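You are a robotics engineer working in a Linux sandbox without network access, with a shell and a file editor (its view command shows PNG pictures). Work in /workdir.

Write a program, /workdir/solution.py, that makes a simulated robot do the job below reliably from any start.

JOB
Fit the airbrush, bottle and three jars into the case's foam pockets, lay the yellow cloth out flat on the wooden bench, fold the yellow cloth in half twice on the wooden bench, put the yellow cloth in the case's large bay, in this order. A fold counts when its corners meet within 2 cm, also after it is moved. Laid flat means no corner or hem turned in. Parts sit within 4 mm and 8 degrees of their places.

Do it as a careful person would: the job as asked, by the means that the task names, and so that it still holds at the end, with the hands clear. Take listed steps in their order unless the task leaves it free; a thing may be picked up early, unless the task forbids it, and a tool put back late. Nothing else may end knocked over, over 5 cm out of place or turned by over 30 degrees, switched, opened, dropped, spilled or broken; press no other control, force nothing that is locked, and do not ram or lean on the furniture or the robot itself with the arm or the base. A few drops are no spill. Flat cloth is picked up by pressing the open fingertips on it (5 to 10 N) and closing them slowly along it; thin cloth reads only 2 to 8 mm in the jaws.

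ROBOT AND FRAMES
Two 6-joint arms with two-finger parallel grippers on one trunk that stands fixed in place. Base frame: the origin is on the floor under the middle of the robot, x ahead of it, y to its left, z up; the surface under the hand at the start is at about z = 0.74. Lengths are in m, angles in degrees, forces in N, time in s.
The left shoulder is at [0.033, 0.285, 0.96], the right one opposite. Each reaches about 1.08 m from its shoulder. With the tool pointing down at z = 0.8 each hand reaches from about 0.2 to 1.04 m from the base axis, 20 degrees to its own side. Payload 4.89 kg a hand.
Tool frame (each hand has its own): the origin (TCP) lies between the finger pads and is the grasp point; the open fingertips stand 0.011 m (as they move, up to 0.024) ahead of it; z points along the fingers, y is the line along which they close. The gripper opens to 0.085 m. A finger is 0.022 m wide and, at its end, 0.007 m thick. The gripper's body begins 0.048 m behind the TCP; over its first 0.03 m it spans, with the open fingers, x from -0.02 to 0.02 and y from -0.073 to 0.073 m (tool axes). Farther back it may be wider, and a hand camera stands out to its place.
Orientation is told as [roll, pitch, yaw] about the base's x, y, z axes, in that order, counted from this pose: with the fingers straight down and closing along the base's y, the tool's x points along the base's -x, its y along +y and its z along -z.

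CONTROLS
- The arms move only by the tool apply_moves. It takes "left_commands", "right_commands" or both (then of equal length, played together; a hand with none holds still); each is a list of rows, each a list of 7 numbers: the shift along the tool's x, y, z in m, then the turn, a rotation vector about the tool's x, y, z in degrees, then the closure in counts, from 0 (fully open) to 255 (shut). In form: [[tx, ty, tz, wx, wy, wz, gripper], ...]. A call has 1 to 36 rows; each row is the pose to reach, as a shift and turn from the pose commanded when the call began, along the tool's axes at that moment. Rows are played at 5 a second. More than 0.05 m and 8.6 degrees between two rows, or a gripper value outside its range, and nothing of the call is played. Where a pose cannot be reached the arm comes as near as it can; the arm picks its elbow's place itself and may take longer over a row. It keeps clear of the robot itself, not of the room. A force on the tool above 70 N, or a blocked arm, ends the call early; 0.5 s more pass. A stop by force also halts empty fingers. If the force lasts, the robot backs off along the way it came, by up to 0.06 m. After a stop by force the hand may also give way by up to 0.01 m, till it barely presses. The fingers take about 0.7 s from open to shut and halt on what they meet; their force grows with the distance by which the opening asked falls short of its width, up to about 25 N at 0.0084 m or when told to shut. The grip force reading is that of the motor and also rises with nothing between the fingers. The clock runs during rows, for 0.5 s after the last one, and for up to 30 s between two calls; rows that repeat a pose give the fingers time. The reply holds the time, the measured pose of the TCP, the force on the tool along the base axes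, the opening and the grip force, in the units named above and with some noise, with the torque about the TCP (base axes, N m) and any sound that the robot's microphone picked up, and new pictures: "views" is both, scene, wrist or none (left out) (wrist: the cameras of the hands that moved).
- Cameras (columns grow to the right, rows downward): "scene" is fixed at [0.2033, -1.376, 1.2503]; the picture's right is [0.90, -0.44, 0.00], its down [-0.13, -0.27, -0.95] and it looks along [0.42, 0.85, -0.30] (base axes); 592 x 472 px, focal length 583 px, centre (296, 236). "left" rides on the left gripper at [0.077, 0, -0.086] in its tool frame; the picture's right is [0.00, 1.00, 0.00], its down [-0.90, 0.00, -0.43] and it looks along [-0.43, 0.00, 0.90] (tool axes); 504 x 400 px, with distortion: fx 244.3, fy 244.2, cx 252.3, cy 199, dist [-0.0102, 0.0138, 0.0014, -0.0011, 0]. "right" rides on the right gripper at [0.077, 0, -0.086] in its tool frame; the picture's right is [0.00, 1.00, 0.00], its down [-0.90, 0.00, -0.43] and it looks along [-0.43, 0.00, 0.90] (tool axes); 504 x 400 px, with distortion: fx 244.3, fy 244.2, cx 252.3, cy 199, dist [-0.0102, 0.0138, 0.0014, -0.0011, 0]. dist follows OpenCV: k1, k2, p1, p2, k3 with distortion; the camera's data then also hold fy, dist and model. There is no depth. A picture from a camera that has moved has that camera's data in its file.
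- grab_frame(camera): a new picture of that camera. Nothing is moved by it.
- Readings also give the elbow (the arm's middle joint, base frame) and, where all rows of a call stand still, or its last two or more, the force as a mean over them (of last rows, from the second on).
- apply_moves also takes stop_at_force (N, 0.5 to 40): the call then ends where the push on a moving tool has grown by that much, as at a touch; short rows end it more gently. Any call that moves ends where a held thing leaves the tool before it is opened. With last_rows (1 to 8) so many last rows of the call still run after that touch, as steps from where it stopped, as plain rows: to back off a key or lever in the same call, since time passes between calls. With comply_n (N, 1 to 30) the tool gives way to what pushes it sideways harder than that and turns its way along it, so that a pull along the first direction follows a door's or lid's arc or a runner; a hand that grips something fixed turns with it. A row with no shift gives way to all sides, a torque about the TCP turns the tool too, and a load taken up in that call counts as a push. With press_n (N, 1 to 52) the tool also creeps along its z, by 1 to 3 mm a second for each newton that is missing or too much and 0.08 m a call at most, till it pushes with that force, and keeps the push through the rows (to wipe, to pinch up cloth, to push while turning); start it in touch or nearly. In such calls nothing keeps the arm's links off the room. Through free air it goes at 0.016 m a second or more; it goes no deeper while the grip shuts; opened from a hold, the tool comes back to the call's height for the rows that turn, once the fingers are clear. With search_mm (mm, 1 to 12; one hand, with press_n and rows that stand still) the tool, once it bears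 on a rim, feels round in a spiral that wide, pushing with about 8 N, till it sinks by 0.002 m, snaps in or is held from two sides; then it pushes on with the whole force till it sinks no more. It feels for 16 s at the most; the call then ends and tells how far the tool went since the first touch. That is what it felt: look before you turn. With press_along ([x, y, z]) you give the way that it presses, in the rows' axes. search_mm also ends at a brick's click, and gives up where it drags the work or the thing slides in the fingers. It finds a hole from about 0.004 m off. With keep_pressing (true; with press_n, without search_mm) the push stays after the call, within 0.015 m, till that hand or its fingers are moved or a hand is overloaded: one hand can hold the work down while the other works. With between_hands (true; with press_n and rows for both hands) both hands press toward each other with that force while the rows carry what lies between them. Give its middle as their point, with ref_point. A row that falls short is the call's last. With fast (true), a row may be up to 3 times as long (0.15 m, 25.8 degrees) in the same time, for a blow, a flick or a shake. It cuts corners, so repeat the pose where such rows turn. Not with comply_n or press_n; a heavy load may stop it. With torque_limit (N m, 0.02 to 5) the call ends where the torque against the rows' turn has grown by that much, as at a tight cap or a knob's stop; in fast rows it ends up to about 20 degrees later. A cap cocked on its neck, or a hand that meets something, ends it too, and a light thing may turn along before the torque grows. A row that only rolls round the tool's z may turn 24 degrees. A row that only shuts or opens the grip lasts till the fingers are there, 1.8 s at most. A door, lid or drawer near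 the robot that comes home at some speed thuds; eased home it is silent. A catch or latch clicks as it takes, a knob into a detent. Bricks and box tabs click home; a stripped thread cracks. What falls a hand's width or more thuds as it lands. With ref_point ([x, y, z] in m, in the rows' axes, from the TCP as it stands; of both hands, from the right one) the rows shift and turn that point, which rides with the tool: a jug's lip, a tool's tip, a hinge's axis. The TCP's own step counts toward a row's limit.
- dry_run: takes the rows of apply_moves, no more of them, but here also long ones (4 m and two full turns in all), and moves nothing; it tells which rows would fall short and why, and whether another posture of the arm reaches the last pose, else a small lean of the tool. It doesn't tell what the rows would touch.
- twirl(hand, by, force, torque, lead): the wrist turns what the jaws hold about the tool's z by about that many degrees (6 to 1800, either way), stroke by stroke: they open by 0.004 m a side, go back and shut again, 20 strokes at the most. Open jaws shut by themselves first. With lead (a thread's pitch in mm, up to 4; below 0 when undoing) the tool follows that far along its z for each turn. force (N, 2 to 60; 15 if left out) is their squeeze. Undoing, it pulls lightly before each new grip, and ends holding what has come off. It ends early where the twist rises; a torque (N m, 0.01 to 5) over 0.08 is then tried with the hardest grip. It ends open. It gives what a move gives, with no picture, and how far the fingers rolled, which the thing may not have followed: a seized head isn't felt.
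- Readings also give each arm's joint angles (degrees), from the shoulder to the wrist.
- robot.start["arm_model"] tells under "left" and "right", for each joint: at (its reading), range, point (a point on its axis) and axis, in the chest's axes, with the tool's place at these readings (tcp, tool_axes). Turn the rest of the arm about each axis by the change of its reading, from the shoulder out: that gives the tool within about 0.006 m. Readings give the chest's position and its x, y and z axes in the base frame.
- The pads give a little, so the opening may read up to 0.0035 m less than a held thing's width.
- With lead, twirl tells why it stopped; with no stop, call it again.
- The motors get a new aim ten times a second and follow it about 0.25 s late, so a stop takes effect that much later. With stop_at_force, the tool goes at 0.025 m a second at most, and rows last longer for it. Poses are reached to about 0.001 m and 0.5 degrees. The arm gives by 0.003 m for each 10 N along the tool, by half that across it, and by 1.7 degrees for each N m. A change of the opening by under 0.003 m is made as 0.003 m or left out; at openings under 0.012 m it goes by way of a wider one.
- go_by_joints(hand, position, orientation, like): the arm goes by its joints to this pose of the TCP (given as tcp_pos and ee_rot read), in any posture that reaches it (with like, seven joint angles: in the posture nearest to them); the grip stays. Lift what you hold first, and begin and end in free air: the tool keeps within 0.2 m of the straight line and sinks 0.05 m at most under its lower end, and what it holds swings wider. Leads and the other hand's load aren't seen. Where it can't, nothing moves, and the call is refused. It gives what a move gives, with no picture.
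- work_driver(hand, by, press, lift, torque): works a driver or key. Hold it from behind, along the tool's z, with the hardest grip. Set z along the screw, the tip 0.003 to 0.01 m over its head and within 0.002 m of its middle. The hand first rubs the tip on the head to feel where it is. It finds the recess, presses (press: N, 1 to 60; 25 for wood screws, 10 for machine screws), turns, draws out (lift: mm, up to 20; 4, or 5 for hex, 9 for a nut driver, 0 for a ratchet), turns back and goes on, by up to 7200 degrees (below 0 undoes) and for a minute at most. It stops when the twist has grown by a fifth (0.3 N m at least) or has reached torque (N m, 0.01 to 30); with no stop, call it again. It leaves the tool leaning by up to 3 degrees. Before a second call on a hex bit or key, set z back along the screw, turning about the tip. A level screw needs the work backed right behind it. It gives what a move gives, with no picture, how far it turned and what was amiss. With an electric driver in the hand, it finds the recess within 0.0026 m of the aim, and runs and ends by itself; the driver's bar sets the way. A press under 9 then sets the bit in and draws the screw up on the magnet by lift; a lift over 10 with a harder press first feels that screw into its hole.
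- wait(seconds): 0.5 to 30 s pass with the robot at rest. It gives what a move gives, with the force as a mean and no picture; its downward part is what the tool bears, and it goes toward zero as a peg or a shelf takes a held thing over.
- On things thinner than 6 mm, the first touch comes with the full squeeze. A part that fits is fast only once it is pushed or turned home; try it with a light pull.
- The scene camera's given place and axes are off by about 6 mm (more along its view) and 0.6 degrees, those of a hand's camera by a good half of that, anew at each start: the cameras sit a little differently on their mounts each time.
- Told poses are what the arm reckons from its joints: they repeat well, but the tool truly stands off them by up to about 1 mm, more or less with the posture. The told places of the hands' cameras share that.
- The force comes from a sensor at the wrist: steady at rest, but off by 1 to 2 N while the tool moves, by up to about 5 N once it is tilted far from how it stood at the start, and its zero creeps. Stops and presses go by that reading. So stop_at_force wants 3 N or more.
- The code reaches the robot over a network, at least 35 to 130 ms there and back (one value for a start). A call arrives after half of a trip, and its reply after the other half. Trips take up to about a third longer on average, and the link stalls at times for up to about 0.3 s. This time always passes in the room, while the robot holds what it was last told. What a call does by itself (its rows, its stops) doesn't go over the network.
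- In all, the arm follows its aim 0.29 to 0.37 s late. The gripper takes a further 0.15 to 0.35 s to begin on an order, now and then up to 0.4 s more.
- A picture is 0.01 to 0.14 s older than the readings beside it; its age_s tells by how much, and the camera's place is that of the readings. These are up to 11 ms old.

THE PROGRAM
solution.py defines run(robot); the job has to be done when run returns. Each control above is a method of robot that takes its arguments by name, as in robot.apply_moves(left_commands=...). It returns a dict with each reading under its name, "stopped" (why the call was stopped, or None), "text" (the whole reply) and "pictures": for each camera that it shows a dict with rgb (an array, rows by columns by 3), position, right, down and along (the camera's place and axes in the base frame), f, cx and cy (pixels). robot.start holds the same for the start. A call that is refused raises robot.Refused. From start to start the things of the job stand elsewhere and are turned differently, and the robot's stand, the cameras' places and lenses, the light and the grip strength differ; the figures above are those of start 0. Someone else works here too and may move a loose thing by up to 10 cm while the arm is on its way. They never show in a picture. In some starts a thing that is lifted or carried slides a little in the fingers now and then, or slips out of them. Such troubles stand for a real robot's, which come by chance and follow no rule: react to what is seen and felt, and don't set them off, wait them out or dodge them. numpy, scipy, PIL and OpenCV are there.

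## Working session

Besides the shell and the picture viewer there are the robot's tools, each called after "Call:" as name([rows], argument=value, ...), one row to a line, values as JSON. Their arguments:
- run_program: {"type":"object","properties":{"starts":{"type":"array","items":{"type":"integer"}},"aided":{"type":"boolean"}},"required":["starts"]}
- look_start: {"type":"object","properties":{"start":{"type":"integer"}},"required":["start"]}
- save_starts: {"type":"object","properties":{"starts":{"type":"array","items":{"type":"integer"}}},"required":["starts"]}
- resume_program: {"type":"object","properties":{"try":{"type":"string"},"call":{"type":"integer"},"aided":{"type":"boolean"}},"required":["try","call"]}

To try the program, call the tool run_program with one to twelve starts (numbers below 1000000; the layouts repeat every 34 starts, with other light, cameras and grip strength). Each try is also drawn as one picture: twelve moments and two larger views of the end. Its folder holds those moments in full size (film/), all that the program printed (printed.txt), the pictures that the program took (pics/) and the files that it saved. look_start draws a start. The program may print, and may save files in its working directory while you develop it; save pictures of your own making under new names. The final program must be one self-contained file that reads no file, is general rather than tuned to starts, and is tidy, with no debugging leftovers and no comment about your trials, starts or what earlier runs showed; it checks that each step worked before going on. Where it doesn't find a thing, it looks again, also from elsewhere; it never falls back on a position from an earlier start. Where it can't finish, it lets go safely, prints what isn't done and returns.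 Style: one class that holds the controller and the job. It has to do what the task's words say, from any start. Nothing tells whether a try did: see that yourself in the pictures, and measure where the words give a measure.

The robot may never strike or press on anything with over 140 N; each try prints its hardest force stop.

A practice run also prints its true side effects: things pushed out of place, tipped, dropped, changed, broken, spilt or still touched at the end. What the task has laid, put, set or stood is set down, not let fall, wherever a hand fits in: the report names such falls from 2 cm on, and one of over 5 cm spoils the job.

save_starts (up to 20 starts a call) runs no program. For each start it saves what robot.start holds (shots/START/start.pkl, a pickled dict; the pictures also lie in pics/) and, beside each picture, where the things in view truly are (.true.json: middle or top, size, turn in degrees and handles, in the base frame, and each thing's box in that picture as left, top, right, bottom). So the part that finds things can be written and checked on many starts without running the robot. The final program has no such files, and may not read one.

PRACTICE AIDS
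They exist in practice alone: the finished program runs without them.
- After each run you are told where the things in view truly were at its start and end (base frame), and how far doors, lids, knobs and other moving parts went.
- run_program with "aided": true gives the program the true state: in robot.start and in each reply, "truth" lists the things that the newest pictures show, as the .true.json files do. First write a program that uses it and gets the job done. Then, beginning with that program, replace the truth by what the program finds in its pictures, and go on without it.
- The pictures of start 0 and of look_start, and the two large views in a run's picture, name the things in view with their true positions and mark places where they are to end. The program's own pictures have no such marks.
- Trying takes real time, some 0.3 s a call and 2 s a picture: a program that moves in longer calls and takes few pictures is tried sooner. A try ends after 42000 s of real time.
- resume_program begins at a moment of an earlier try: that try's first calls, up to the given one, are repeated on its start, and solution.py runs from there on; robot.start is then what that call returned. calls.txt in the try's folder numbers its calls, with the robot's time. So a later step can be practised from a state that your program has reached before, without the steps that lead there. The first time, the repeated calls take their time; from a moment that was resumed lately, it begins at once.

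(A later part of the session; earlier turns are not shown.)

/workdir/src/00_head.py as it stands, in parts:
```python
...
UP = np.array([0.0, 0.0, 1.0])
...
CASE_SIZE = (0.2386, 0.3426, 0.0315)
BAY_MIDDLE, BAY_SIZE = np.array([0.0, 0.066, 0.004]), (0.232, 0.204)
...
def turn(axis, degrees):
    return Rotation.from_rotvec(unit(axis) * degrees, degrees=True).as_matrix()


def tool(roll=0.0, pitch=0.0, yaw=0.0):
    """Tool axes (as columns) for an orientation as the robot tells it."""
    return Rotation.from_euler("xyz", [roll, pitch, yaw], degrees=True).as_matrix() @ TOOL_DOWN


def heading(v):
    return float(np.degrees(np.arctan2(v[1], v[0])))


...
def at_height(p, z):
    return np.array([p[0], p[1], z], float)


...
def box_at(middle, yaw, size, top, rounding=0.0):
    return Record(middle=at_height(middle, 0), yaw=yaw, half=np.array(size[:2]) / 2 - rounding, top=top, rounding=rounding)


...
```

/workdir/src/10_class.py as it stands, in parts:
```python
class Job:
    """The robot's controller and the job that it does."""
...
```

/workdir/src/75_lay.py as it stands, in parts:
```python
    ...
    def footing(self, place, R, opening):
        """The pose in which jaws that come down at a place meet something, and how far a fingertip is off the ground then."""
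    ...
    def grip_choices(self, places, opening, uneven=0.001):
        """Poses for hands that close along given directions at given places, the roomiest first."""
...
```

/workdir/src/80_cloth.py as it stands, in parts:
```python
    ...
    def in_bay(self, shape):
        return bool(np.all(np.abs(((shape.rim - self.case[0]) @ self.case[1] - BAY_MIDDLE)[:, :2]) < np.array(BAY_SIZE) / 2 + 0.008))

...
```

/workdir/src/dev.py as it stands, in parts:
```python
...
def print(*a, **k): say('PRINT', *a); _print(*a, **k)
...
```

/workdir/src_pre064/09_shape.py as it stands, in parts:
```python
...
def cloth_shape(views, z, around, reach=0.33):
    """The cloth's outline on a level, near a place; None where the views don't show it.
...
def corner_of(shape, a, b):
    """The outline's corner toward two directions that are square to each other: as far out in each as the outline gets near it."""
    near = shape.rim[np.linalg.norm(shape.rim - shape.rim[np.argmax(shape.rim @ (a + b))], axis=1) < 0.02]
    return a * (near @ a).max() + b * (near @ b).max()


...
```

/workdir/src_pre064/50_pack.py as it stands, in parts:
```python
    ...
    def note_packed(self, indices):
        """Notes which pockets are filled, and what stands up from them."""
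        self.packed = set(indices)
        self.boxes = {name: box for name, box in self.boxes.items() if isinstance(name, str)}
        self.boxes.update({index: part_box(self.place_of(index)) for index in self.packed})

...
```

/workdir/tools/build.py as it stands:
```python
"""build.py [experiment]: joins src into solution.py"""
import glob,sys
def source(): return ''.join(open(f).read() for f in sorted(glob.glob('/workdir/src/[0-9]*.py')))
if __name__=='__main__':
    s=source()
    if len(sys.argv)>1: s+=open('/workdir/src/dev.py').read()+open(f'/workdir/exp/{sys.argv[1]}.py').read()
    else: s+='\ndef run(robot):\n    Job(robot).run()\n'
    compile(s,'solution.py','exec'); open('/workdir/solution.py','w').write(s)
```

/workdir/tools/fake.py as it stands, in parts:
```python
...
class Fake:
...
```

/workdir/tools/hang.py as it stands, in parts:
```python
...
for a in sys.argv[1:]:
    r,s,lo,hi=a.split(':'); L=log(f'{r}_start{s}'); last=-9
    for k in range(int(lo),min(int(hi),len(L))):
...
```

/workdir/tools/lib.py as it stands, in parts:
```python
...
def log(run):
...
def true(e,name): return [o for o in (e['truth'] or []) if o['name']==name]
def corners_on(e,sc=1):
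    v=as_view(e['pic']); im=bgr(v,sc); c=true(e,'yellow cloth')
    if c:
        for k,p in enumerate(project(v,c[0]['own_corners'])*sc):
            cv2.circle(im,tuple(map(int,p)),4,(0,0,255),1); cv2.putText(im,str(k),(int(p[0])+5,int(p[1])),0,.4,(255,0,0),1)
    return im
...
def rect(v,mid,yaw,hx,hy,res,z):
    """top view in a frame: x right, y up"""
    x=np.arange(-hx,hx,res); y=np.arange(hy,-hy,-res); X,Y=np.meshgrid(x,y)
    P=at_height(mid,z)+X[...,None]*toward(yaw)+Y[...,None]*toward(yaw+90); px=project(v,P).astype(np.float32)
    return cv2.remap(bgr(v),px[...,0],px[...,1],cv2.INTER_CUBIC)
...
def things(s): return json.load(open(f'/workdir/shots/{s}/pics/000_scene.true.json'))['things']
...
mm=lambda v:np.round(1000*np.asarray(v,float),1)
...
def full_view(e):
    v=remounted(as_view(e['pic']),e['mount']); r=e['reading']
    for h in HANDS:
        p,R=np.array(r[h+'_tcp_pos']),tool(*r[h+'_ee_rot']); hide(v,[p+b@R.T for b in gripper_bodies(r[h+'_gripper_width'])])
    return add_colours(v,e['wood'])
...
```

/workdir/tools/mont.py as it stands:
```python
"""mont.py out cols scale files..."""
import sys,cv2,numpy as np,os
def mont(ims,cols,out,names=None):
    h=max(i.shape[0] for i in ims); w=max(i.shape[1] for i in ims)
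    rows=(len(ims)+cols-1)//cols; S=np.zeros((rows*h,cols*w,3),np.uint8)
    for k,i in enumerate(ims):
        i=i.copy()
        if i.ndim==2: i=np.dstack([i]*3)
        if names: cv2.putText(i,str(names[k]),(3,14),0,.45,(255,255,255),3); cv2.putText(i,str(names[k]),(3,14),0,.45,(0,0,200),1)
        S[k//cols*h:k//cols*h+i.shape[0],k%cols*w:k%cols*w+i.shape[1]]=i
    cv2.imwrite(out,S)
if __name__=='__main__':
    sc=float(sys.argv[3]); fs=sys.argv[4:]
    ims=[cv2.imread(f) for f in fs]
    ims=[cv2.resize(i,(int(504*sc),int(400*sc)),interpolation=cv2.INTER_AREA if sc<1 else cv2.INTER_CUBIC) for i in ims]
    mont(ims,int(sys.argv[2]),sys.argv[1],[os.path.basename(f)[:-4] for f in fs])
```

```bash
cd /workdir && cat exp/c8.py; cat > tools/stows2.py <<'EOF'
import sys,re,glob
for run in sys.argv[1:]:
  for d in sorted(glob.glob(f'runs/{run}_start*')):
    L=open(d+'/dev.txt').read().split('\n')
    for i,l in enumerate(L):
        if l.startswith('STOW') and 'None' not in l:
            pre=[x for x in L[:i] if x.startswith('TRUE seen')][-1]; out=[d[-3:],l[5:].replace("'",''),'pre',re.search(r'spread (\d+)',pre)[1]]
            n=0
            for x in L[i+1:i+140]:
                w=x.split()
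                if x.startswith('PINCH scoop'): out.append(w[2][0]+w[-1])
                if x.startswith('SHAPE'):
                    n+=1; out.append('\n      #'+w[1]+' '+re.search(r'size.*lack \S+',x)[0])
                if x.startswith('TRUE seen'):
                    out.append('S'+x.split('spread ')[1].replace(' ',''))
                if x.startswith('APEX'): out.append(x.replace('array','').replace("'",''))
                if x.startswith('FEEL'): out.append(w[2])
                if x.startswith(('PINCH peel','PRINT','STOW','PINCH bite')) or n>3: break
            print(*out)
EOF
timeout 60 python3 tools/stows2.py 065
```

```text
import traceback
_neat = neat
def neat(shape, folds, slack):
    seen, t = _neat(shape, folds, slack), JOB.state()
    good = bool(t) and [np.abs(t.sides - .33).max() < .009 and np.abs(t.diag - .4667).max() < .016, t.pairs.max() < .02, t.spread < .025][folds]
    say('NEAT', folds, round(slack, 2), 'seen', seen, 'true', good)
    return seen
_cat = Dev.corners_are_true
def corners_are_true(s, shape, spines):
    ok = _cat(s, shape, spines); second = getattr(s, 'failed', False); s.failed = not ok and not second; t = s.state()
    good = bool(t) and [np.abs(t.sides - .33).max() < .009, t.pairs.max() < .013, t.spread < .017][len(spines)]
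    say('FELT', len(spines), 'second' if second else 'first', ok, 'good', good)
    return ok
Dev.corners_are_true = corners_are_true
def experiment(j):
    global JOB; JOB = j; j.limit = 9000
    j.calibrate()
    try: j.pack()
    except Trouble as t:
        print('pack failed', t); j.put_down()
        for k, part in enumerate(j.parts): j.boxes[f'part{k}'] = part_box(part)
    print('packed', round(j.reading['clock']), round(time.time() - j.t0))
    for k in range(3):
        try:
            if k == 0: j.make_room()
            j.put_cloth_away(); break
        except (SystemError, Trouble): raise
        except Exception: say(traceback.format_exc()); print('bug'); j.put_down()
    t = j.state(); print('stowed', round(j.reading['clock']), round(time.time() - j.t0), t and mm(t.spread))
    try: j.put_case_back(); j.check_all()
    except Trouble as t: print('check', t)
    j.put_down(); j.travel(j.others_parked({}), brisk=True)
137 True ([left], way 90 out 5) pre 11 Tw=7.2 
      #162 size [170.7 159.1] ex 11.1 lack 5.7 S17[[-6,-3,5],[-4,-4,6],[2,5,9],[8,1,15]] APEX ([right], ([-22. ,  -6.6])) 
      #163 size [167.  165.7] ex 4.5 lack 3.8 S12[[-7,3,5],[2,-5,5],[3,4,6],[3,-1,8]] True 
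      #164 size [169.5 165.6] ex 6.0 lack 3.2 S13[[-8,2,5],[2,-5,5],[3,4,6],[4,-1,8]]
139 True ([left], way 91 out -15) pre 15 Tw=9.2 
      #183 size [159.5 156.5] ex 18.0 lack 12.0 S29[[-16,4,5],[2,4,5],[6,0,8],[10,-6,13]] APEX None 
      #184 size [159.2 156.2] ex 18.3 lack 11.7 S29[[-16,4,5],[2,4,5],[6,0,8],[10,-6,13]]
142 True ([right], way 91 out 175) pre 11 Tw=8.3 
      #204 size [169.3 151.2] ex 15.6 lack 6.9 S14[[-1,-5,6],[2,0,5],[-1,4,17],[0,1,7]] APEX None 
      #205 size [169.7 151.1] ex 16.0 lack 7.0 S14[[-1,-5,6],[2,0,5],[-1,4,17],[0,1,7]]
142 True ([right], way 89 out 175) pre 19 Tw=6.8
146 True ([right], way 90 out 166) pre 17 Tw=8.4 
      #316 size [169.1 162.1] ex 12.0 lack 11.7 S18[[4,8,15],[-4,-2,7],[1,-9,12],[-1,2,12]] APEX ([right], ([-22. ,  -6.6])) 
      #317 size [168.1 165.5] ex 8.1 lack 6.9 S19[[3,10,14],[-4,-3,5],[2,-8,7],[-1,2,12]] True 
      #318 size [166.6 165.9] ex 4.8 lack 5.2 S17[[2,8,11],[-2,-4,5],[2,-8,6],[0,2,9]]
148 True ([right], way -92 out -159) pre 24 Tw=6.0 
      #114 size [167.3 169.8] ex 3.7 lack 7.2 S26[[-4,-1,5],[-6,-12,8],[-4,12,17],[14,2,5]] APEX None 
      #115 size [167.2 169. ] ex 4.3 lack 7.1 S26[[-4,-1,5],[-6,-12,8],[-4,12,17],[14,2,5]] True 
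      #116 size [167.2 169.1] ex 4.1 lack 7.6 S26[[-4,-1,5],[-6,-12,8],[-4,12,17],[14,2,5]]
148 True ([right], way -89 out -159) pre 14 Tw=9.2 
      #277 size [160.2 169.4] ex 9.3 lack 11.5 S22[[2,8,6],[7,0,5],[-3,-5,23],[-5,-4,21]] APEX ([right], ([-22. ,  -6.6])) 
      #278 size [167.7 167.7] ex 4.7 lack 4.0 S16[[-4,4,5],[5,6,5],[0,-6,15],[-2,-2,15]] True 
      #279 size [169.4 168.9] ex 5.2 lack 3.8 S15[[-3,3,5],[6,6,5],[-1,-6,11],[-1,-2,11]]
150 True ([right], way -89 out -161) pre 17 Tw=8.6 
      #185 size [158.  165.9] ex 13.7 lack 11.1 S16[[5,-1,5],[2,-4,20],[-1,3,17],[-7,1,8]] APEX ([right], ([-35. , -10.5])) 
      #186 size [170.7 168.1] ex 2.1 lack 2.8 S19[[5,6,5],[2,-9,16],[0,0,11],[-7,2,8]] True 
      #187 size [170.6 168. ] ex 4.6 lack 2.9 S19[[6,7,5],[1,-10,12],[0,-1,10],[-6,3,8]]
152 True ([right], way 88 out 176) pre 17 Tw=7.2 
      #182 size [170.3 163.6] ex 8.7 lack 8.1 S21[[-1,6,19],[7,4,5],[-1,-9,5],[-5,0,16]] APEX ([right], ([-22. ,  -6.6])) 
      #183 size [170.9 165.6] ex 6.5 lack 5.4 S19[[1,9,18],[3,-5,8],[-1,-6,6],[-3,2,18]] True 
      #184 size [168.5 169.1] ex 3.1 lack 3.9 S19[[-2,9,13],[6,-6,5],[-2,-6,5],[-1,2,16]]
154 True ([right], way 89 out -172) pre 14 Tw=8.8 
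      #103 size [162.6 166.7] ex 8.3 lack 10.2 S22[[8,9,10],[-6,-3,19],[-2,-7,21],[0,2,5]] APEX ([right], ([-22. ,  -6.6])) 
      #104 size [168.6 168.1] ex 4.6 lack 6.3 S22[[9,8,7],[-5,-4,15],[-1,-8,16],[-3,4,5]] True 
      #105 size [170.2 167.2] ex 6.1 lack 3.8 S18[[-2,7,5],[-4,-4,9],[2,-9,11],[6,6,5]]
158 True ([right], way 87 out 171) pre 16 Tw=8.5 
      #199 size [165.3 159.2] ex 10.1 lack 10.2 S16[[2,1,5],[5,3,7],[-6,2,18],[0,-5,7]] APEX ([right], ([-22. ,  -6.6])) 
      #200 size [163.1 164.3] ex 7.5 lack 6.7 S13[[-4,1,5],[8,4,6],[-2,0,11],[-2,-5,6]] True 
      #201 size [166.3 165.1] ex 7.2 lack 4.3 S14[[-2,2,5],[9,2,5],[-4,0,8],[-4,-3,6]]
159 True ([right], way -90 out 178) pre 8 Tw=7.6 
      #108 size [154.9 166.5] ex 15.8 lack 7.5 S26[[16,1,8],[1,3,7],[-8,0,11],[-9,-4,15]] APEX ([right], ([-30.,  -9.])) 
      #109 size [156.1 163.6] ex 15.2 lack 8.3 S27[[17,2,9],[1,4,7],[-8,0,11],[-9,-4,15]]
159 True ([right], way -89 out 178) pre 15 Fw=5.1 
      #170 size [169.2 159.1] ex 9.7 lack 9.9 S27[[-8,-5,15],[-4,1,2],[2,15,3],[8,-11,8]]
```

```bash
cd /workdir && cat src/20_arm.py | sed -n 1,98p; cat tools/dry2.py | head -60
```

```text
    # ------------------------------------------------------------------ arm geometry

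    def measure_arm(self, hand):
        model = self.robot.start["arm_model"][hand]
        chest = np.array(self.robot.start["chest position"])
        real = [0, 1, 3, 4, 5, 6]
        point = np.array(model["point"])[real] + chest
        axis = np.array(model["axis"])[real]
        tcp, axes = np.array(model["tcp"]) + chest, np.array(model["tool_axes"]).T
        across = unit(axis[1] * [1, 1, 0])
        ahead = np.cross(across, UP)
        in_plane = lambda v: np.hypot(v @ ahead, v[2])
        arm = Record(base=point[0], side=float((point[4] - point[0]) @ across),
                     upper=in_plane(point[2] - point[1]), fore=in_plane(point[3] - point[2]),
                     wrist=abs((point[5] - point[4]) @ axis[4]), hand=float((tcp - point[4]) @ axes[:, 2]),
                     limits=np.array(model["range"])[real], zero=np.zeros(6),
                     sign=np.sign([axis[0][2], 1, 1, axis[3] @ across, axis[4] @ ahead, axis[5] @ axes[:, 2]]))
        self.arms[hand] = arm
        arm.zero = np.array(model["at"])[real] - self.posture(hand, tcp, axes, wrapped=False).joints

    def posture(self, hand, p, R, wrapped=True):
        """Elbow-up joint angles and link ends for a tool pose; None where it is out of reach."""
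        arm = self.arms[hand]
        z = R[:, 2]
        centre = p - arm.hand * z
        span = norm((centre - arm.base)[:2])
        if span < abs(arm.side) + 0.08:
            return None
        swing = heading(centre - arm.base) - np.degrees(np.arcsin(arm.side / span))
        ahead, across = toward(swing), toward(swing + 90)
        link = unit(np.cross(z, across))
        wrist = centre - arm.wrist * link - arm.side * across
        out, rise = (wrist - arm.base) @ ahead, wrist[2] - arm.base[2]
        cos_bend = (out ** 2 + rise ** 2 - arm.upper ** 2 - arm.fore ** 2) / (2 * arm.upper * arm.fore)
        if abs(cos_bend) > 1:
            return None
        bend = np.arccos(cos_bend)
        lift = np.arctan2(rise, out) + np.arctan2(arm.fore * np.sin(bend), arm.upper + arm.fore * cos_bend)
        elbow = arm.base + arm.upper * (np.cos(lift) * ahead + np.sin(lift) * UP)
        dip = angle_about(across, ahead, link) + np.degrees(lift - bend)
        joints = arm.zero + arm.sign * [swing, -np.degrees(lift), np.degrees(bend), dip,
                                        angle_about(link, np.cross(across, link), z),
                                        angle_about(z, link, -R[:, 0])]
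        if wrapped:
            middle = arm.limits.mean(axis=1)
            joints = middle + wrap(joints - middle)
        return Record(joints=joints, elbow=elbow, wrist=wrist, knuckle=centre - arm.wrist * link, centre=centre,
                      across=across, link=link)

    def outline(self, hand, p, R, margin=4.0):
        """The arm at a pose as balls (x, y, z, radius), from the shoulder out; None where the pose is awkward."""
        arm, q = self.arms[hand], self.posture(hand, p, R)
        if q is None or np.any(q.joints < arm.limits[:, 0] + margin) or np.any(q.joints > arm.limits[:, 1] - margin):
            return None
        if q.joints[2] < 2 + 3 * margin or abs(q.joints[4] - 90) > 72:
            return None
        side, z = arm.side * q.across, R[:, 2]
        links = [(arm.base + side, q.elbow + side, 0.06, 5), (q.elbow, q.wrist, 0.055, 7),
                 (q.wrist, q.knuckle, 0.05, 3), (q.knuckle - 0.015 * q.link, q.centre, 0.048, 3),
                 (q.centre - 0.015 * z, p - 0.09 * z, 0.047, 5)]
        balls = [np.c_[np.linspace(a, b, count), np.full(count, radius)] for a, b, radius, count in links]
        return np.vstack(balls + [np.c_[p + HAND_BALLS[:, :3] @ R.T, HAND_BALLS[:, 3]]])

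    def room(self, hand, p, R, margin=4.0, others=()):
        """Clearance of the arm from the bench, what stands on it, other boxes, the walls and the robot; -1 if out of reach."""
        balls = self.outline(hand, p, R, margin)
        if balls is None:
            return -1.0
        x, y, z, radius = balls[8:-3].T
        gaps = [z - self.top, np.maximum(x - 0.17, z - 0.9), self.bench.left - y, self.bench.far - x]
        gaps += [np.hypot(np.maximum(outside(box, balls[8:-3]), 0), np.maximum(z - box.top, 0)) for box in [*self.boxes.values(), *others]]
        upper_arm, wrist = balls[:4], balls[15:]
        return float(min(np.min(np.array(gaps) - radius), gap_between(upper_arm, wrist)))

    def apart(self, poses):
        """Clearance between the two arms; a hand that isn't named stays where it is."""
        balls = [self.outline(hand, *poses.get(hand, self.pose(hand)), margin=-2.0) for hand in HANDS]
        return -1.0 if balls[0] is None or balls[1] is None else gap_between(*balls)

    def within_arms(self, poses):
        """The poses, shifted toward the robot or away from it by as little as it takes to give the arms room."""
        tries = (moved(poses, [shift, 0, 0]) for shift in sorted(np.arange(-0.34, 0.14, 0.02), key=abs))
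        return next((tried for tried in tries if min(self.room(hand, *tried[hand]) for hand in tried) > 0.005), poses)

    def leeway(self, rows):
        """The least clearance of any kind along planned rows; -1 where a wrist would have to unwind."""
        total = len(next(iter(rows.values())))
        least, rolls = 1.0, None
        for k in sorted({*range(0, total, 1 + total // 12), total - 1}):
            poses = {hand: rows[hand][k] for hand in rows}
            least = min(least, self.apart(poses), *(self.room(hand, *poses[hand], margin=2.0) for hand in poses))
            if least <= -1:
                break
            before, rolls = rolls, np.array([self.posture(hand, *poses[hand]).joints[5] for hand in poses])
            if before is not None and np.abs(rolls - before).max() > 180:
                return -1.0
        return least

"""Plans the whole cloth job on a kinematic stand-in with made-up cloth shapes."""
exec(open('/workdir/tools/lib.py').read()); from fake import Fake; import time,traceback
def poly_shape(C):
    C=np.array(C)*[1,1,0]; rim=along_lines(np.stack([C,np.roll(C,-1,0)],1),.0016)[0]
    g=np.stack(np.mgrid[0:1.3:SHAPE_STEP,-.7:.7:SHAPE_STEP,0:1],-1)[:,:,0]; m=np.zeros(g.shape[:2],np.uint8)
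    cv2.fillPoly(m,[np.int32((C[:,:2]+[0,.7])/SHAPE_STEP)[:,::-1]],1); m=m>0
    return Record(rim=rim,sure=np.ones(len(rim),bool),inner=g[m],middle=g[m].mean(0),area=m.sum()*SHAPE_STEP**2,shade=lambda p:0*p[...,0])
def rect_at(mid,yaw,l,w): return mid+np.array([(1,1,0),(-1,1,0),(-1,-1,0),(1,-1,0)])*[l/2,w/2,0]@turn(UP,yaw).T
TUBE=[0]
hanging_tip=lambda v,r:Record(length=.41-.13*TUBE[0],grip=np.array([-.07,-.01,.388-.13*TUBE[0]]),along=toward(85),miss=0)
ROT=float(os.environ.get('ROT',0)); AGAIN=int(os.environ.get('AGAIN',0))
yellow=lambda v:np.ones(5000,bool)
class Dry(Job):
    def __init__(s,n):
        super().__init__(Fake(n)); T=things(n); get=lambda k:[o for o in T if o['name']==k][0]; b=get('wooden bench')['top']
        s.bench=Record(near=b[0]-.395,far=b[0]+.395,left=b[1]+.595,right=b[1]-.595); o=get('airbrush case')
        s.case=at_height(o['centre'],.74),turn(UP,o['yaw']); s.boxes['case']=box_at(o['centre'],o['yaw'],CASE_SIZE,.7715)
        o=get('airbrush board'); s.boxes['board']=box_at(o['centre'],o['yaw'],BOARD_SIZE,.748); s.boxes['shirt']=box_at([b[0]+.11,b[1]+.387],0,[.25,.26],.792,.1)
        s.homes={k:x.middle for k,x in s.boxes.items()}; s.note_packed(range(5)); s.cloth_at=at_height(get('yellow cloth')['centre'],.74)
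        s.C=s.cloth_at+.08*RING; TUBE[0]=int(os.environ.get('TUBE',0)); s.out=[]; s.n=0; s.bad=[]; s.state=0
    def survey(s): pass
    def check_case(s,*a): return True
    def draw_flat(s,sh):
        ok=super().draw_flat(sh); s.out.append(f'draw{int(ok)}')
        if ok: s.C=rect_at(s.cloth_at,heading(s.drawn[-1].way),.333,.333); s.out.append(f'free {1000*s.free(np.array(poly_shape(s.C).rim)).min():.0f}')
        return ok
    def tug(s,side,*a):
        m=s.cloth_at; ok=super().tug(side,*a); s.out.append(f"tug{int(ok)}"+f"/{1000*norm(s.cloth_at-m):.0f}"*ok)
        if ok: s.C=rect_at(s.cloth_at,heading(s.pose('left')[0]-s.pose('right')[0]),.333,.333); s.out.append(f'free {1000*s.free(np.array(poly_shape(s.C).rim)).min():.0f}')
        return ok
    def scoop(s,*a):
        super().scoop(*a)
        if a[2].held[1]<.01: s.out.append('peel'+list(a[0])[0][0]+'%.0f'%heading(a[1]))
        return True
    def pat(s,*a): n=s.reading['clock']; super().pat(*a); s.out.append('pat' if s.reading['clock']>n else 'NOPAT')
    def fold_again(s,sh,sp):
        b=bounds(sh); r=super().fold_again(sh,sp); s.out.append('turn %s'%(r and round(heading(-r[1]))))
        if r: s.C=rect_at(b.middle-.0835*r[1],heading(r[1]),.168,.168)
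        return r
    def stow(s,sh,sp):
        b=bounds(sh); p=s.plan_stow(b,sp,True); fin=bool(p); p=p or s.plan_stow(b,sp,False)
        s.out.append('stow'+'!!'*(not fin)+str(p and (list(p.stands)[0][0],round(wrap(heading(p.out)-heading(p.way))),round(wrap(heading(p.out)-heading(s.case[1][:,0]))))).replace(' ',''))
        if p: s.C=rect_at(list(p.ends.values())[0][0]-.02*p.out-.037*p.side,heading(p.out),.168,.168)
        return super().stow(sh,sp)
    def plan_draw(s,apex,out,side,pulls):
        d=super().plan_draw(apex,out,side,pulls)
        if len(pulls)>1:
            s.out.append('apex '+(str(list(d[0])[0][0])+'%.0f/%.0f'%(1000*d[1]@out,1000*d[1]@side) if d else 'NONE'))
            if d: s.C=s.C+d[1]
        return d
    def corner_is_true(s,c,a,b,n):
        p=s.plan_feel(c,a,b); super().corner_is_true(c,a,b,n)
        if not p: s.out.append('NOFEEL%d'%n)
        return True
    def look(s,c): return Record(origin=np.zeros(3),axes=np.eye(3),seen=True)
    def see_cloth(s,*a,**k):
        hand,(pose,)=s.over(s.cloth_at,s.top+(a[0] if a else .41),(-.01,)); s.come({hand:pose},FULL_OPENING); return poly_shape(s.C)
    def push(s,name,*a,**k): m=s.boxes[name].middle; super().push(name,*a,**k); s.out.append('P%s%.0f'%(name[0],1000*norm(s.boxes[name].middle-m)))
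    def drag(s,lay):
        super().drag(lay); f=sys._getframe(1).f_code.co_name; o=toward(lay.out); a=toward(lay.out+90); back=lay.end-lay.depth*o
```

```bash
cd /workdir && cat src/30_motion.py; grep -n "def note_packed" -A10 src/50_pack.py; grep -n "def case_boxes" -A14 src/*.py;  grep -n "def part_box" -A10 src/*.py; grep -n "def gripper_bodies" -A14 src/*.py;  grep -n "def finger_points" -A10 src/*.py; grep -n "def hand_room" -A16 src/*.py
```

```text
    # ------------------------------------------------------------------ motion

    def pose(self, hand):
        return np.array(self.reading[hand + "_tcp_pos"], float), tool(*self.reading[hand + "_ee_rot"])

    def opening(self, hand):
        return float(self.reading[hand + "_gripper_width"])

    def force(self, hand):
        return np.array(self.reading[hand + "_ft_force"], float)

    def between(self, hand, start, end):
        """The straight way from one pose to another, rolling the wrist the way that its range allows."""
        (p0, R0), (p1, R1) = start, end
        local = R0.T @ R1
        axis = np.cross(UP, local[:, 2])
        swing = unit(axis) * np.degrees(np.arctan2(norm(axis), local[2, 2]))
        twist = heading((Rotation.from_rotvec(-swing, degrees=True).as_matrix() @ local)[:, 0])
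        place = lambda t, roll: (p0 + t * (p1 - p0),
                                 R0 @ Rotation.from_rotvec(t * swing, degrees=True).as_matrix() @ turn(UP, t * roll))
        postures = [self.posture(hand, *place(t, twist)) for t in np.linspace(0, 1, 9)]
        rolls = np.array([q.joints[5] for q in postures if q is not None])
        if len(rolls) > 1:
            extra = (rolls[-1] - rolls[0]) - wrap(np.diff(rolls)).sum()
            twist += 360.0 * round(extra / 360.0) * self.arms[hand].sign[5]
        return (lambda t: place(t, twist)), norm(p1 - p0), norm(swing), abs(twist)

    def plan(self, targets, speed, turn_speed=38.0):
        """Poses, row by row, that take the hands through their waypoints together, easing in and out."""
        legs = {}
        for hand, points in targets.items():
            points = [self.pose(hand)] + list(points)
            legs[hand] = [self.between(hand, a, b) for a, b in zip(points, points[1:])]
        count = max(len(leg) for leg in legs.values())
        lasts = [max(max(leg[k][1] / speed, np.hypot(leg[k][2], leg[k][3]) / turn_speed, 1e-4)
                     for leg in legs.values() if k < len(leg)) for k in range(count)]
        ends = np.concatenate([[0], np.cumsum(lasts)])
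        steps = int(np.ceil(ends[-1] * 5))
        pace = np.array([0.5] + [1.0] * (steps - 1) + [0.5, 0.15]) if steps > 1 else np.array([0.8, 0.2])
        rows = {hand: [] for hand in targets}
        for moment in np.cumsum(pace) / pace.sum() * ends[-1]:
            k = int(min(np.searchsorted(ends, moment, side="right") - 1, count - 1))
            for hand, leg in legs.items():
                rows[hand].append(leg[k][0](min((moment - ends[k]) / lasts[k], 1.0)) if k < len(leg) else leg[-1][0](1.0))
        return rows

    def play(self, poses, closures=None, **options):
        """Plays rows of absolute poses; True where all of them were played."""
        total = len(next(iter(poses.values())))
        calls = int(np.ceil(total / 36))
        origin = {hand: self.pose(hand) for hand in poses}
        for chunk in np.array_split(np.arange(total), calls):
            commands = {}
            for hand, rows in poses.items():
                p0, R0 = origin[hand]
                grips = (closures or {}).get(hand) or [self.closure[hand]] * total
                commands[hand + "_commands"] = [
                    [*map(float, R0.T @ (rows[k][0] - p0)),
                     *map(float, Rotation.from_matrix(R0.T @ rows[k][1]).as_rotvec(degrees=True)), int(grips[k])]
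                    for k in chunk]
                origin[hand] = rows[chunk[-1]]
                self.closure[hand] = int(grips[chunk[-1]])
            reply = self.robot.apply_moves(**commands, **options)
            self.reading.update(reply)
            if reply["stopped"] or "out of reach" in reply["text"]:
                return False
        return True

    def play_pressing(self, poses, force, closures=None, **options):
        """Plays rows while pushing down with a force, counted from what the sensors read in free air."""
        drift = np.clip(np.mean([self.unladen[hand] for hand in poses]), -2.5, 6)
        return self.play(poses, closures, press_n=float(force + drift), **options)

    def move(self, targets, speed=0.22, opening=None, turn_speed=38.0, **options):
        """Takes each hand in targets through its list of poses; the jaws go to the opening on the way."""
        if opening is not None:
            for hand in targets:
                self.closure[hand] = self.counts(opening)
        return self.play(self.plan(targets, speed, turn_speed), **options)

    def through(self, steps, **options):
        """Takes the hands through steps, each of which has a pose for every one of them."""
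        return self.move(per_hand(steps), **options)

    def hurry(self, targets, **options):
        """A brisk move, for empty hands in free air."""
        return self.move(targets, speed=0.38, turn_speed=70.0, fast=True, **options)

    def travel(self, goals, brisk=False, **options):
        """Takes the hands to their goals by the first of a few ways that keeps clear of everything."""
        raised = lambda pose, z: (at_height(pose[0], max(pose[0][2], self.top + z)), pose[1])
        ways = [[{hand: [goal] for hand, goal in goals.items()}]]
        for z in (0.18, 0.3):
            ways.append([{hand: [raised(self.pose(hand), z), raised(goal, z), goal] for hand, goal in goals.items()}])
        ways.append([{hand: [raised(self.pose(hand), 0.18), self.park(hand), raised(goal, 0.18), goal]
                      for hand, goal in goals.items()}])
        best = None
        for way in ways:
            least = self.leeway(self.plan(way[0], 0.22))
            if best is None or least > best[0] + 0.003:
                best = (least, way[0])
            if least > 0.012:
                break
        return self.hurry(best[1], **options) if brisk else self.move(best[1], **options)

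    def park(self, hand):
        x, y, yaw = {"left": (0.42, 0.42, -45), "right": (0.4, -0.56, 20)}[hand]
        return np.array([x, y, self.top + 0.28]), tool(yaw=yaw)

    @staticmethod
    def side(hand):
        return 1 if hand == "left" else -1

    def idle(self):
        return [hand for hand in HANDS if hand != self.holding]

    def others_parked(self, poses):
        """The poses, and the parking place for an idle hand that has none."""
        return {**{hand: self.park(hand) for hand in self.idle()}, **poses}

    def come(self, poses, opening):
        """Brings empty hands to their poses from above."""
        self.rise(self.idle())
        self.closure.update({hand: self.counts(opening) for hand in poses})
        over = {hand: (at_height(p, max(p[2], self.top + CLEAR_HEIGHT)), R) for hand, (p, R) in poses.items()}
        self.travel(self.others_parked(over), brisk=True)
        if any(over[hand][0][2] > poses[hand][0][2] + 0.001 for hand in poses):
            self.move({hand: [pose] for hand, pose in poses.items()}, speed=0.09)
        self.unladen.update({hand: self.force(hand)[2] for hand, (_, R) in poses.items() if R[2, 2] < -0.98})

    def rise(self, hands):
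        """Takes hands straight up, till they are clear of all that is on the bench."""
        low = [hand for hand in hands if self.pose(hand)[0][2] < self.top + CLEAR_HEIGHT - 0.005]
        if low:
            self.move({hand: [(at_height(self.pose(hand)[0], self.top + CLEAR_HEIGHT), self.pose(hand)[1])] for hand in low}, speed=0.15)

    def go(self, hand, p=None, R=None, **options):
        here, axes = self.pose(hand)
        return self.move({hand: [(here if p is None else np.asarray(p, float), axes if R is None else R)]}, **options)

    def shift(self, hands, by, **options):
        return self.move({hand: [(self.pose(hand)[0] + by, self.pose(hand)[1])] for hand in hands}, **options)

    @staticmethod
    def counts(opening):
        return int(round(np.clip(255 * (1 - opening / FULL_OPENING), 0, 255)))

    def jaws(self, hands, opening, rows=1, **options):
        """Takes the jaws to an opening, over so many rows."""
        closures = {hand: [round(c) for c in np.linspace(self.closure[hand], self.counts(opening), rows + 1)[1:]]
                    for hand in hands}
        return self.play({hand: [self.pose(hand)] * rows for hand in hands}, closures, **options)

    def put_down(self):
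        """Sets down whatever the hands hold, where they are, and takes them clear."""
        self.rest()
        hands = [hand for hand in HANDS if self.closure[hand] == 255 and self.opening(hand) > HOLDS_CLOTH]
        down_to = lambda z: {hand: [(at_height(self.pose(hand)[0], min(self.pose(hand)[0][2], self.top + z)), self.pose(hand)[1])] for hand in hands}
        if hands:
            self.move(down_to(0.17), speed=0.12)
            self.move(down_to(FINGER_REACH + 0.004), speed=0.025, stop_at_force=5)
            self.jaws(hands, max(map(self.opening, hands)) + 0.025, rows=3)
        self.holding = None
        self.rise(HANDS)

    def rest(self, seconds=0.5):
        self.reading.update(self.robot.wait(seconds=seconds))

9:    def note_packed(self, indices):
10-        """Notes which pockets are filled, and what stands up from them."""
11-        self.packed = set(indices)
12-        self.boxes = {name: box for name, box in self.boxes.items() if isinstance(name, str)}
13-        self.boxes.update({index: part_box(self.place_of(index)) for index in self.packed})
14-
15-    def stands_empty(self, index, views):
16-        """Whether a pocket's orange floor shows."""
17-        place = self.place_of(index)
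18-        floor = at_height(place.p, self.top + POCKET_FLOOR) + (np.linspace(-0.05, 0.05, 21)[:, None] * place.R[:, 0] if index == 0 else 0.007 * RING)
19-        shares = [sample(tinted(view, "orange") * view.seen, project(view, floor)).mean() for view in views]
src/08_things.py:69:def case_boxes(frame):
src/08_things.py-70-    """The case's floor, foam and walls."""
src/08_things.py-71-    wide, long, high = CASE_SIZE
src/08_things.py-72-    split = BAY_MIDDLE[1] - BAY_SIZE[1] / 2
src/08_things.py-73-    pieces = [(0, 0, wide, long, BAY_MIDDLE[2]), (0, (split - long / 2) / 2, wide, split + long / 2, FOAM_TOP)]
src/08_things.py-74-    pieces += [(0, y, wide, 0.004, high) for y in (0.002 - long / 2, split - 0.002, long / 2 - 0.002)]
src/08_things.py-75-    pieces += [(x, 0, 0.004, long, high) for x in (0.002 - wide / 2, wide / 2 - 0.002)]
src/08_things.py-76-    p, R = frame
src/08_things.py-77-    return [box_at(p + R @ [x, y, 0], heading(R[:, 0]), size, p[2] + top) for x, y, *size, top in pieces]
src/08_things.py-78-
src/08_things.py-79-
src/08_things.py-80-def case_outline(eye):
src/08_things.py-81-    """The edges, seen from the eye, where the case meets the bench and the foam meets the pockets' floors."""
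src/08_things.py-82-    corners = np.array([(-1, -1), (1, -1), (1, 1), (-1, 1)]) * CASE_SIZE[:2] / 2
src/08_things.py-83-    circles = [[(x, y) + radius * toward(-a)[:2] / 0.994 for a in range(0, 360, 15)] for x, y, radius in ROUND_POCKETS]
src/09_parts.py:184:def part_box(part):
src/09_parts.py-185-    kind, middle = part.kind, middle_of(part)
src/09_parts.py-186-    if kind is AIRBRUSH:
src/09_parts.py-187-        return box_at(middle, heading(part.R[:, 0]), (kind.length, 0.066), middle[2] + kind.radius, 0.02)
src/09_parts.py-188-    if lying(part):
src/09_parts.py-189-        return box_at(middle, heading(part.R[:, 2]), (kind.length, 2 * kind.radius), middle[2] + kind.radius, 0.005)
src/09_parts.py-190-    return box_at(middle, 0, (2 * kind.radius,) * 2, middle[2] + kind.length / 2, kind.radius)
src/09_parts.py-191-
src/09_parts.py-192-
src/09_parts.py-193-def part_bodies(part):
src/09_parts.py-194-    """A part as convex bodies, a little larger than it is."""
src/06_colour.py:48:def gripper_bodies(opening):
src/06_colour.py-49-    """The gripper as convex bodies in tool axes, a little larger than it is."""
src/06_colour.py-50-    half, ahead = max(opening, 0) / 2, finger_reach(opening)
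src/06_colour.py-51-    block = lambda x, ys, zs: np.array(list(itertools.product((-x, x), ys, zs)))
src/06_colour.py-52-    pad = block(0.0125, (half - 0.0015, half + 0.0145), (ahead - 0.04, ahead + 0.0015))
src/06_colour.py-53-    link = np.vstack([block(0.021, (half + 0.002, half + 0.034), (ahead - 0.05, ahead - 0.042)), block(0.021, (0.004, 0.05), (-0.068,))])
src/06_colour.py-54-    palm = np.vstack([block(0.013, (-0.016, 0.016), (-0.048,)), block(0.03, (-0.03, 0.03), (-0.066,))])
src/06_colour.py-55-    return [palm] + [body * [1, side, 1] for body in (pad, link) for side in (1, -1)]
src/06_colour.py-56-
src/06_colour.py-57-
src/06_colour.py-58-def finger_points(opening):
src/06_colour.py-59-    """Points spread over the fingers and their links, in tool axes."""
src/06_colour.py-60-    sections = [(0, 0.011, 0.007), (0.012, 0.011, 0.009), (0.025, 0.011, 0.013), (0.036, 0.011, 0.016), (0.046, 0.019, 0.03), (0.06, 0.019, 0.033)]
src/06_colour.py-61-    return np.array([(x, side * (opening / 2 + y), finger_reach(opening) - back) for back, wide, thick in sections
src/06_colour.py-62-                     for x in (-wide, 0, wide) for y in (0, thick / 2, thick) for side in (1, -1)])
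src/06_colour.py:58:def finger_points(opening):
src/06_colour.py-59-    """Points spread over the fingers and their links, in tool axes."""
src/06_colour.py-60-    sections = [(0, 0.011, 0.007), (0.012, 0.011, 0.009), (0.025, 0.011, 0.013), (0.036, 0.011, 0.016), (0.046, 0.019, 0.03), (0.06, 0.019, 0.033)]
src/06_colour.py-61-    return np.array([(x, side * (opening / 2 + y), finger_reach(opening) - back) for back, wide, thick in sections
src/06_colour.py-62-                     for x in (-wide, 0, wide) for y in (0, thick / 2, thick) for side in (1, -1)])
src/06_colour.py-63-
src/06_colour.py-64-
src/06_colour.py-65-def disc(radius):
src/06_colour.py-66-    return cv2.getStructuringElement(cv2.MORPH_ELLIPSE, (2 * radius + 1, 2 * radius + 1))
src/06_colour.py-67-
src/06_colour.py-68-
src/50_pack.py:96:    def hand_room(self, hand, pose, opening, boxes):
src/50_pack.py-97-        """Clearance of an arm and its fingers; height over a thing counts fourfold."""
src/50_pack.py-98-        gap = min(self.room(hand, *pose, others=boxes), self.apart(self.others_parked({hand: pose})))
src/50_pack.py-99-        points = pose[0] + finger_points(opening) @ pose[1].T
src/50_pack.py-100-        return min(gap, 4 * (points[:, 2].min() - self.top),
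src/50_pack.py-101-                   *(np.maximum(outside(box, points), 4 * (points[:, 2] - box.top)).min() for box in boxes))
src/50_pack.py-102-
src/50_pack.py-103-    def bare(self, points):
src/50_pack.py-104-        """How far points are from anything but bare wood."""
src/50_pack.py-105-        return sample(self.bench.bare, ((np.asarray(points) - self.bench.grid[0, 0])[..., 1::-1]) / MAP_STEP)
src/50_pack.py-106-
src/50_pack.py-107-    def grips_on(self, part):
src/50_pack.py-108-        """Ways to take a part, the best first: the hand, its pose, the part's pose with it, and the fingers' slant to the part."""
src/50_pack.py-109-        kind, axis = part.kind, part.R[:, 2]
src/50_pack.py-110-        if kind is AIRBRUSH:
src/50_pack.py-111-            choices = [(part.R, 0, behind, flip, 0) for behind in (0.0048, 0.0025) for flip in (0, 180)]
src/50_pack.py-112-        elif lying(part):
```

```bash
cd /workdir && cat > tools/t_apex.py <<'EOF'
exec(open('/workdir/tools/lib.py').read())
import re
from fake import Fake
def setup(run,i):
    L=log(run); e=L[i]; n=int(run.split('start')[1])%34
    j=Job(Fake(n)); T=things(n); b=[o for o in T if o['name']=='wooden bench'][0]['top']
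    j.bench=Record(near=b[0]-.395,far=b[0]+.395,left=b[1]+.595,right=b[1]-.595)
    o=[true(x,'airbrush case') for x in L[:i+1] if true(x,'airbrush case')][-1][0]
    j.case=at_height(o['centre'],.74),turn(UP,o['yaw']); j.boxes['case']=box_at(o['centre'],o['yaw'],CASE_SIZE,.7715); j.note_packed(range(5))
    c=true(e,'yellow cloth')[0]; sh=cloth_shape([full_view(e)],.746,np.array(c['centre']))
    C=np.array(c['own_corners']); loc=(C.mean(0)-j.case[0])@j.case[1]-BAY_MIDDLE
    return j,sh,C,loc,e
if __name__=='__main__':
  ims=[]
  for a in sys.argv[1:]:
    r,s,i=a.split(':'); j,sh,C,loc,e=setup(f'{r}_start{s}',int(i))
    out,side=j.case[1][:,0]*np.sign(loc[0]),j.case[1][:,1]*np.sign(loc[1]); bay=j.case[0]+j.case[1]@BAY_MIDDLE
    ap=corner_of(sh,-out,-side); print(a,'corners',mm([(C.mean(0)-bay)@out,(C.mean(0)-bay)@side]),'apex',mm([(ap-bay)@out,(ap-bay)@side]),'apex toward', 'divider' if loc[1]>0 else 'wall','rim',mm([((sh.rim-bay)@out).max(),((sh.rim-bay)@side).max(),((sh.rim-bay)@side).min()]),j.in_bay(sh))
    for pull in (.045,.035,.022):
      row=[]
      for share,closing in itertools.product((.3,.1,-.1),(out,side)):
        p=ap+.008*(out+side)-pull*(out+share*side); off=j.footing(p,tool(yaw=heading(closing)+90),0.)[1]
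        row.append(f'{1000*off:.0f}/{len(j.grip_choices({"right":(p,closing)},0.))}{len(j.grip_choices({"left":(p,closing)},0.))}')
      print('   ',pull,row)
    im=rect(full_view(e),bay,heading(out),.135,.125,.0008,.746)
    if np.cross(out,side)[2]<0: im=im[::-1].copy()
    for c in C:
        q=np.array([(c-bay)@out+.135,.125-(c-bay)@side])/.0008; cv2.circle(im,tuple(q.astype(int).tolist()),3,(0,0,255),1)
    cv2.putText(im,a,(3,12),0,.45,(255,255,255),1); ims.append(im[:312,:337])
  N=int(os.environ.get('N',4)); ims+=[0*ims[0]]*(-len(ims)%N); cv2.imwrite('v/a.png',np.vstack([np.hstack(ims[k:k+N]) for k in range(0,len(ims),N)]))
EOF
rm -f v/a.png; timeout 400 python3 tools/t_apex.py 065:137:162 065:139:183 065:142:204 065:146:316 065:148:114 065:148:277 065:150:185 065:152:182 065:154:103 065:158:199 065:159:108 065:159:109
```

```text
065:137:162 corners [80.9 73.2] apex [-82.3 -73.6] apex toward divider rim [ 94.5 100.2 -80.5] True
    0.045 ['31/00', '27/00', '31/00', '27/00', '31/00', '27/00']
    0.035 ['27/00', '27/00', '27/00', '27/00', '27/00', '27/00']
    0.022 ['0/22', '0/00', '0/22', '0/00', '0/22', '0/00']
065:139:183 corners [74.  73.6] apex [-88.3 -66.5] apex toward wall rim [ 88.8 102.8 -66.5] True
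    0.045 ['31/00', '31/00', '31/00', '31/00', '31/00', '31/00']
    0.035 ['27/00', '27/00', '27/00', '27/00', '27/00', '27/00']
    0.022 ['2/00', '27/00', '2/00', '27/00', '2/00', '27/00']
065:142:204 corners [78.7 78.4] apex [-87.8 -66.2] apex toward divider rim [ 82.1 101.8 -76.6] True
    0.045 ['31/00', '31/00', '31/00', '31/00', '31/00', '31/00']
    0.035 ['27/00', '27/00', '27/00', '27/00', '27/00', '27/00']
    0.022 ['2/00', '27/00', '2/00', '27/00', '2/00', '27/00']
065:146:316 corners [79.3 82.9] apex [-84.8 -71.7] apex toward divider rim [ 89.9  98.6 -78.6] True
    0.045 ['31/00', '31/00', '31/00', '31/00', '31/00', '31/00']
    0.035 ['27/00', '0/00', '27/00', '0/20', '27/00', '0/20']
    0.022 ['0/20', '0/00', '0/20', '0/00', '0/20', '0/00']
065:148:114 corners [96.7 72.3] apex [-93.6 -47. ] apex toward wall rim [104.5 117.8 -77.7] False
    0.045 ['19/00', '31/00', '19/00', '31/00', '19/00', '31/00']
    0.035 ['31/00', '31/00', '31/00', '31/00', '31/00', '31/00']
    0.022 ['27/00', '27/00', '27/00', '27/00', '27/00', '27/00']
065:148:277 corners [79. 80.] apex [-82.2 -69.9] apex toward wall rim [ 90.6 105.1 -72.4] True
    0.045 ['31/00', '27/00', '31/00', '27/00', '31/00', '27/00']
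    0.035 ['27/00', '27/00', '27/00', '27/00', '27/00', '27/00']
    0.022 ['0/20', '0/20', '0/20', '0/20', '0/20', '0/20']
065:150:185 corners [86.6 73.3] apex [-86.4 -70.2] apex toward wall rim [ 89.5 102.9 -74.2] True
    0.045 ['31/00', '31/00', '31/00', '31/00', '31/00', '31/00']
    0.035 ['27/00', '27/00', '27/00', '27/00', '27/00', '27/00']
    0.022 ['2/00', '0/20', '2/00', '0/20', '2/00', '0/20']
065:152:182 corners [81.2 77.8] apex [-85.4 -71.2] apex toward divider rim [ 87.4  97.8 -78.9] True
    0.045 ['31/00', '4/00', '31/00', '4/00', '31/00', '4/00']
    0.035 ['27/00', '27/00', '27/00', '27/00', '27/00', '27/00']
    0.022 ['2/00', '0/00', '2/00', '0/00', '2/00', '0/00']
065:154:103 corners [83.8 77. ] apex [-86.2 -61.3] apex toward wall rim [ 91.8 108.7 -72.2] True
    0.045 ['31/00', '4/00', '31/00', '4/00', '31/00', '4/00']
    0.035 ['27/00', '27/00', '27/00', '27/00', '27/00', '27/00']
    0.022 ['2/00', '0/20', '2/00', '0/20', '2/00', '0/20']
065:158:199 corners [85.4 76. ] apex [-84.9 -62.7] apex toward wall rim [ 90.5 109.6 -72. ] True
    0.045 ['31/00', '31/00', '31/00', '31/00', '31/00', '31/00']
    0.035 ['27/00', '0/10', '27/00', '0/10', '27/00', '0/10']
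    0.022 ['0/20', '0/10', '0/20', '0/10', '0/20', '0/10']
065:159:108 corners [84.5 80.1] apex [-75.9 -59.2] apex toward wall rim [ 97.6 104.2 -74.6] True
    0.045 ['27/00', '27/00', '27/00', '27/00', '27/00', '27/00']
    0.035 ['2/00', '27/00', '2/00', '27/00', '2/00', '27/00']
    0.022 ['0/20', '0/20', '0/20', '0/20', '0/20', '0/20']
065:159:109 corners [85.1 75.5] apex [-78.  -56.1] apex toward wall rim [ 92.3 103.5 -79. ] True
    0.045 ['27/00', '27/00', '27/00', '27/00', '27/00', '27/00']
    0.035 ['15/00', '27/00', '15/00', '27/00', '15/00', '27/00']
    0.022 ['0/20', '0/20', '0/20', '0/20', '0/20', '0/20']
```

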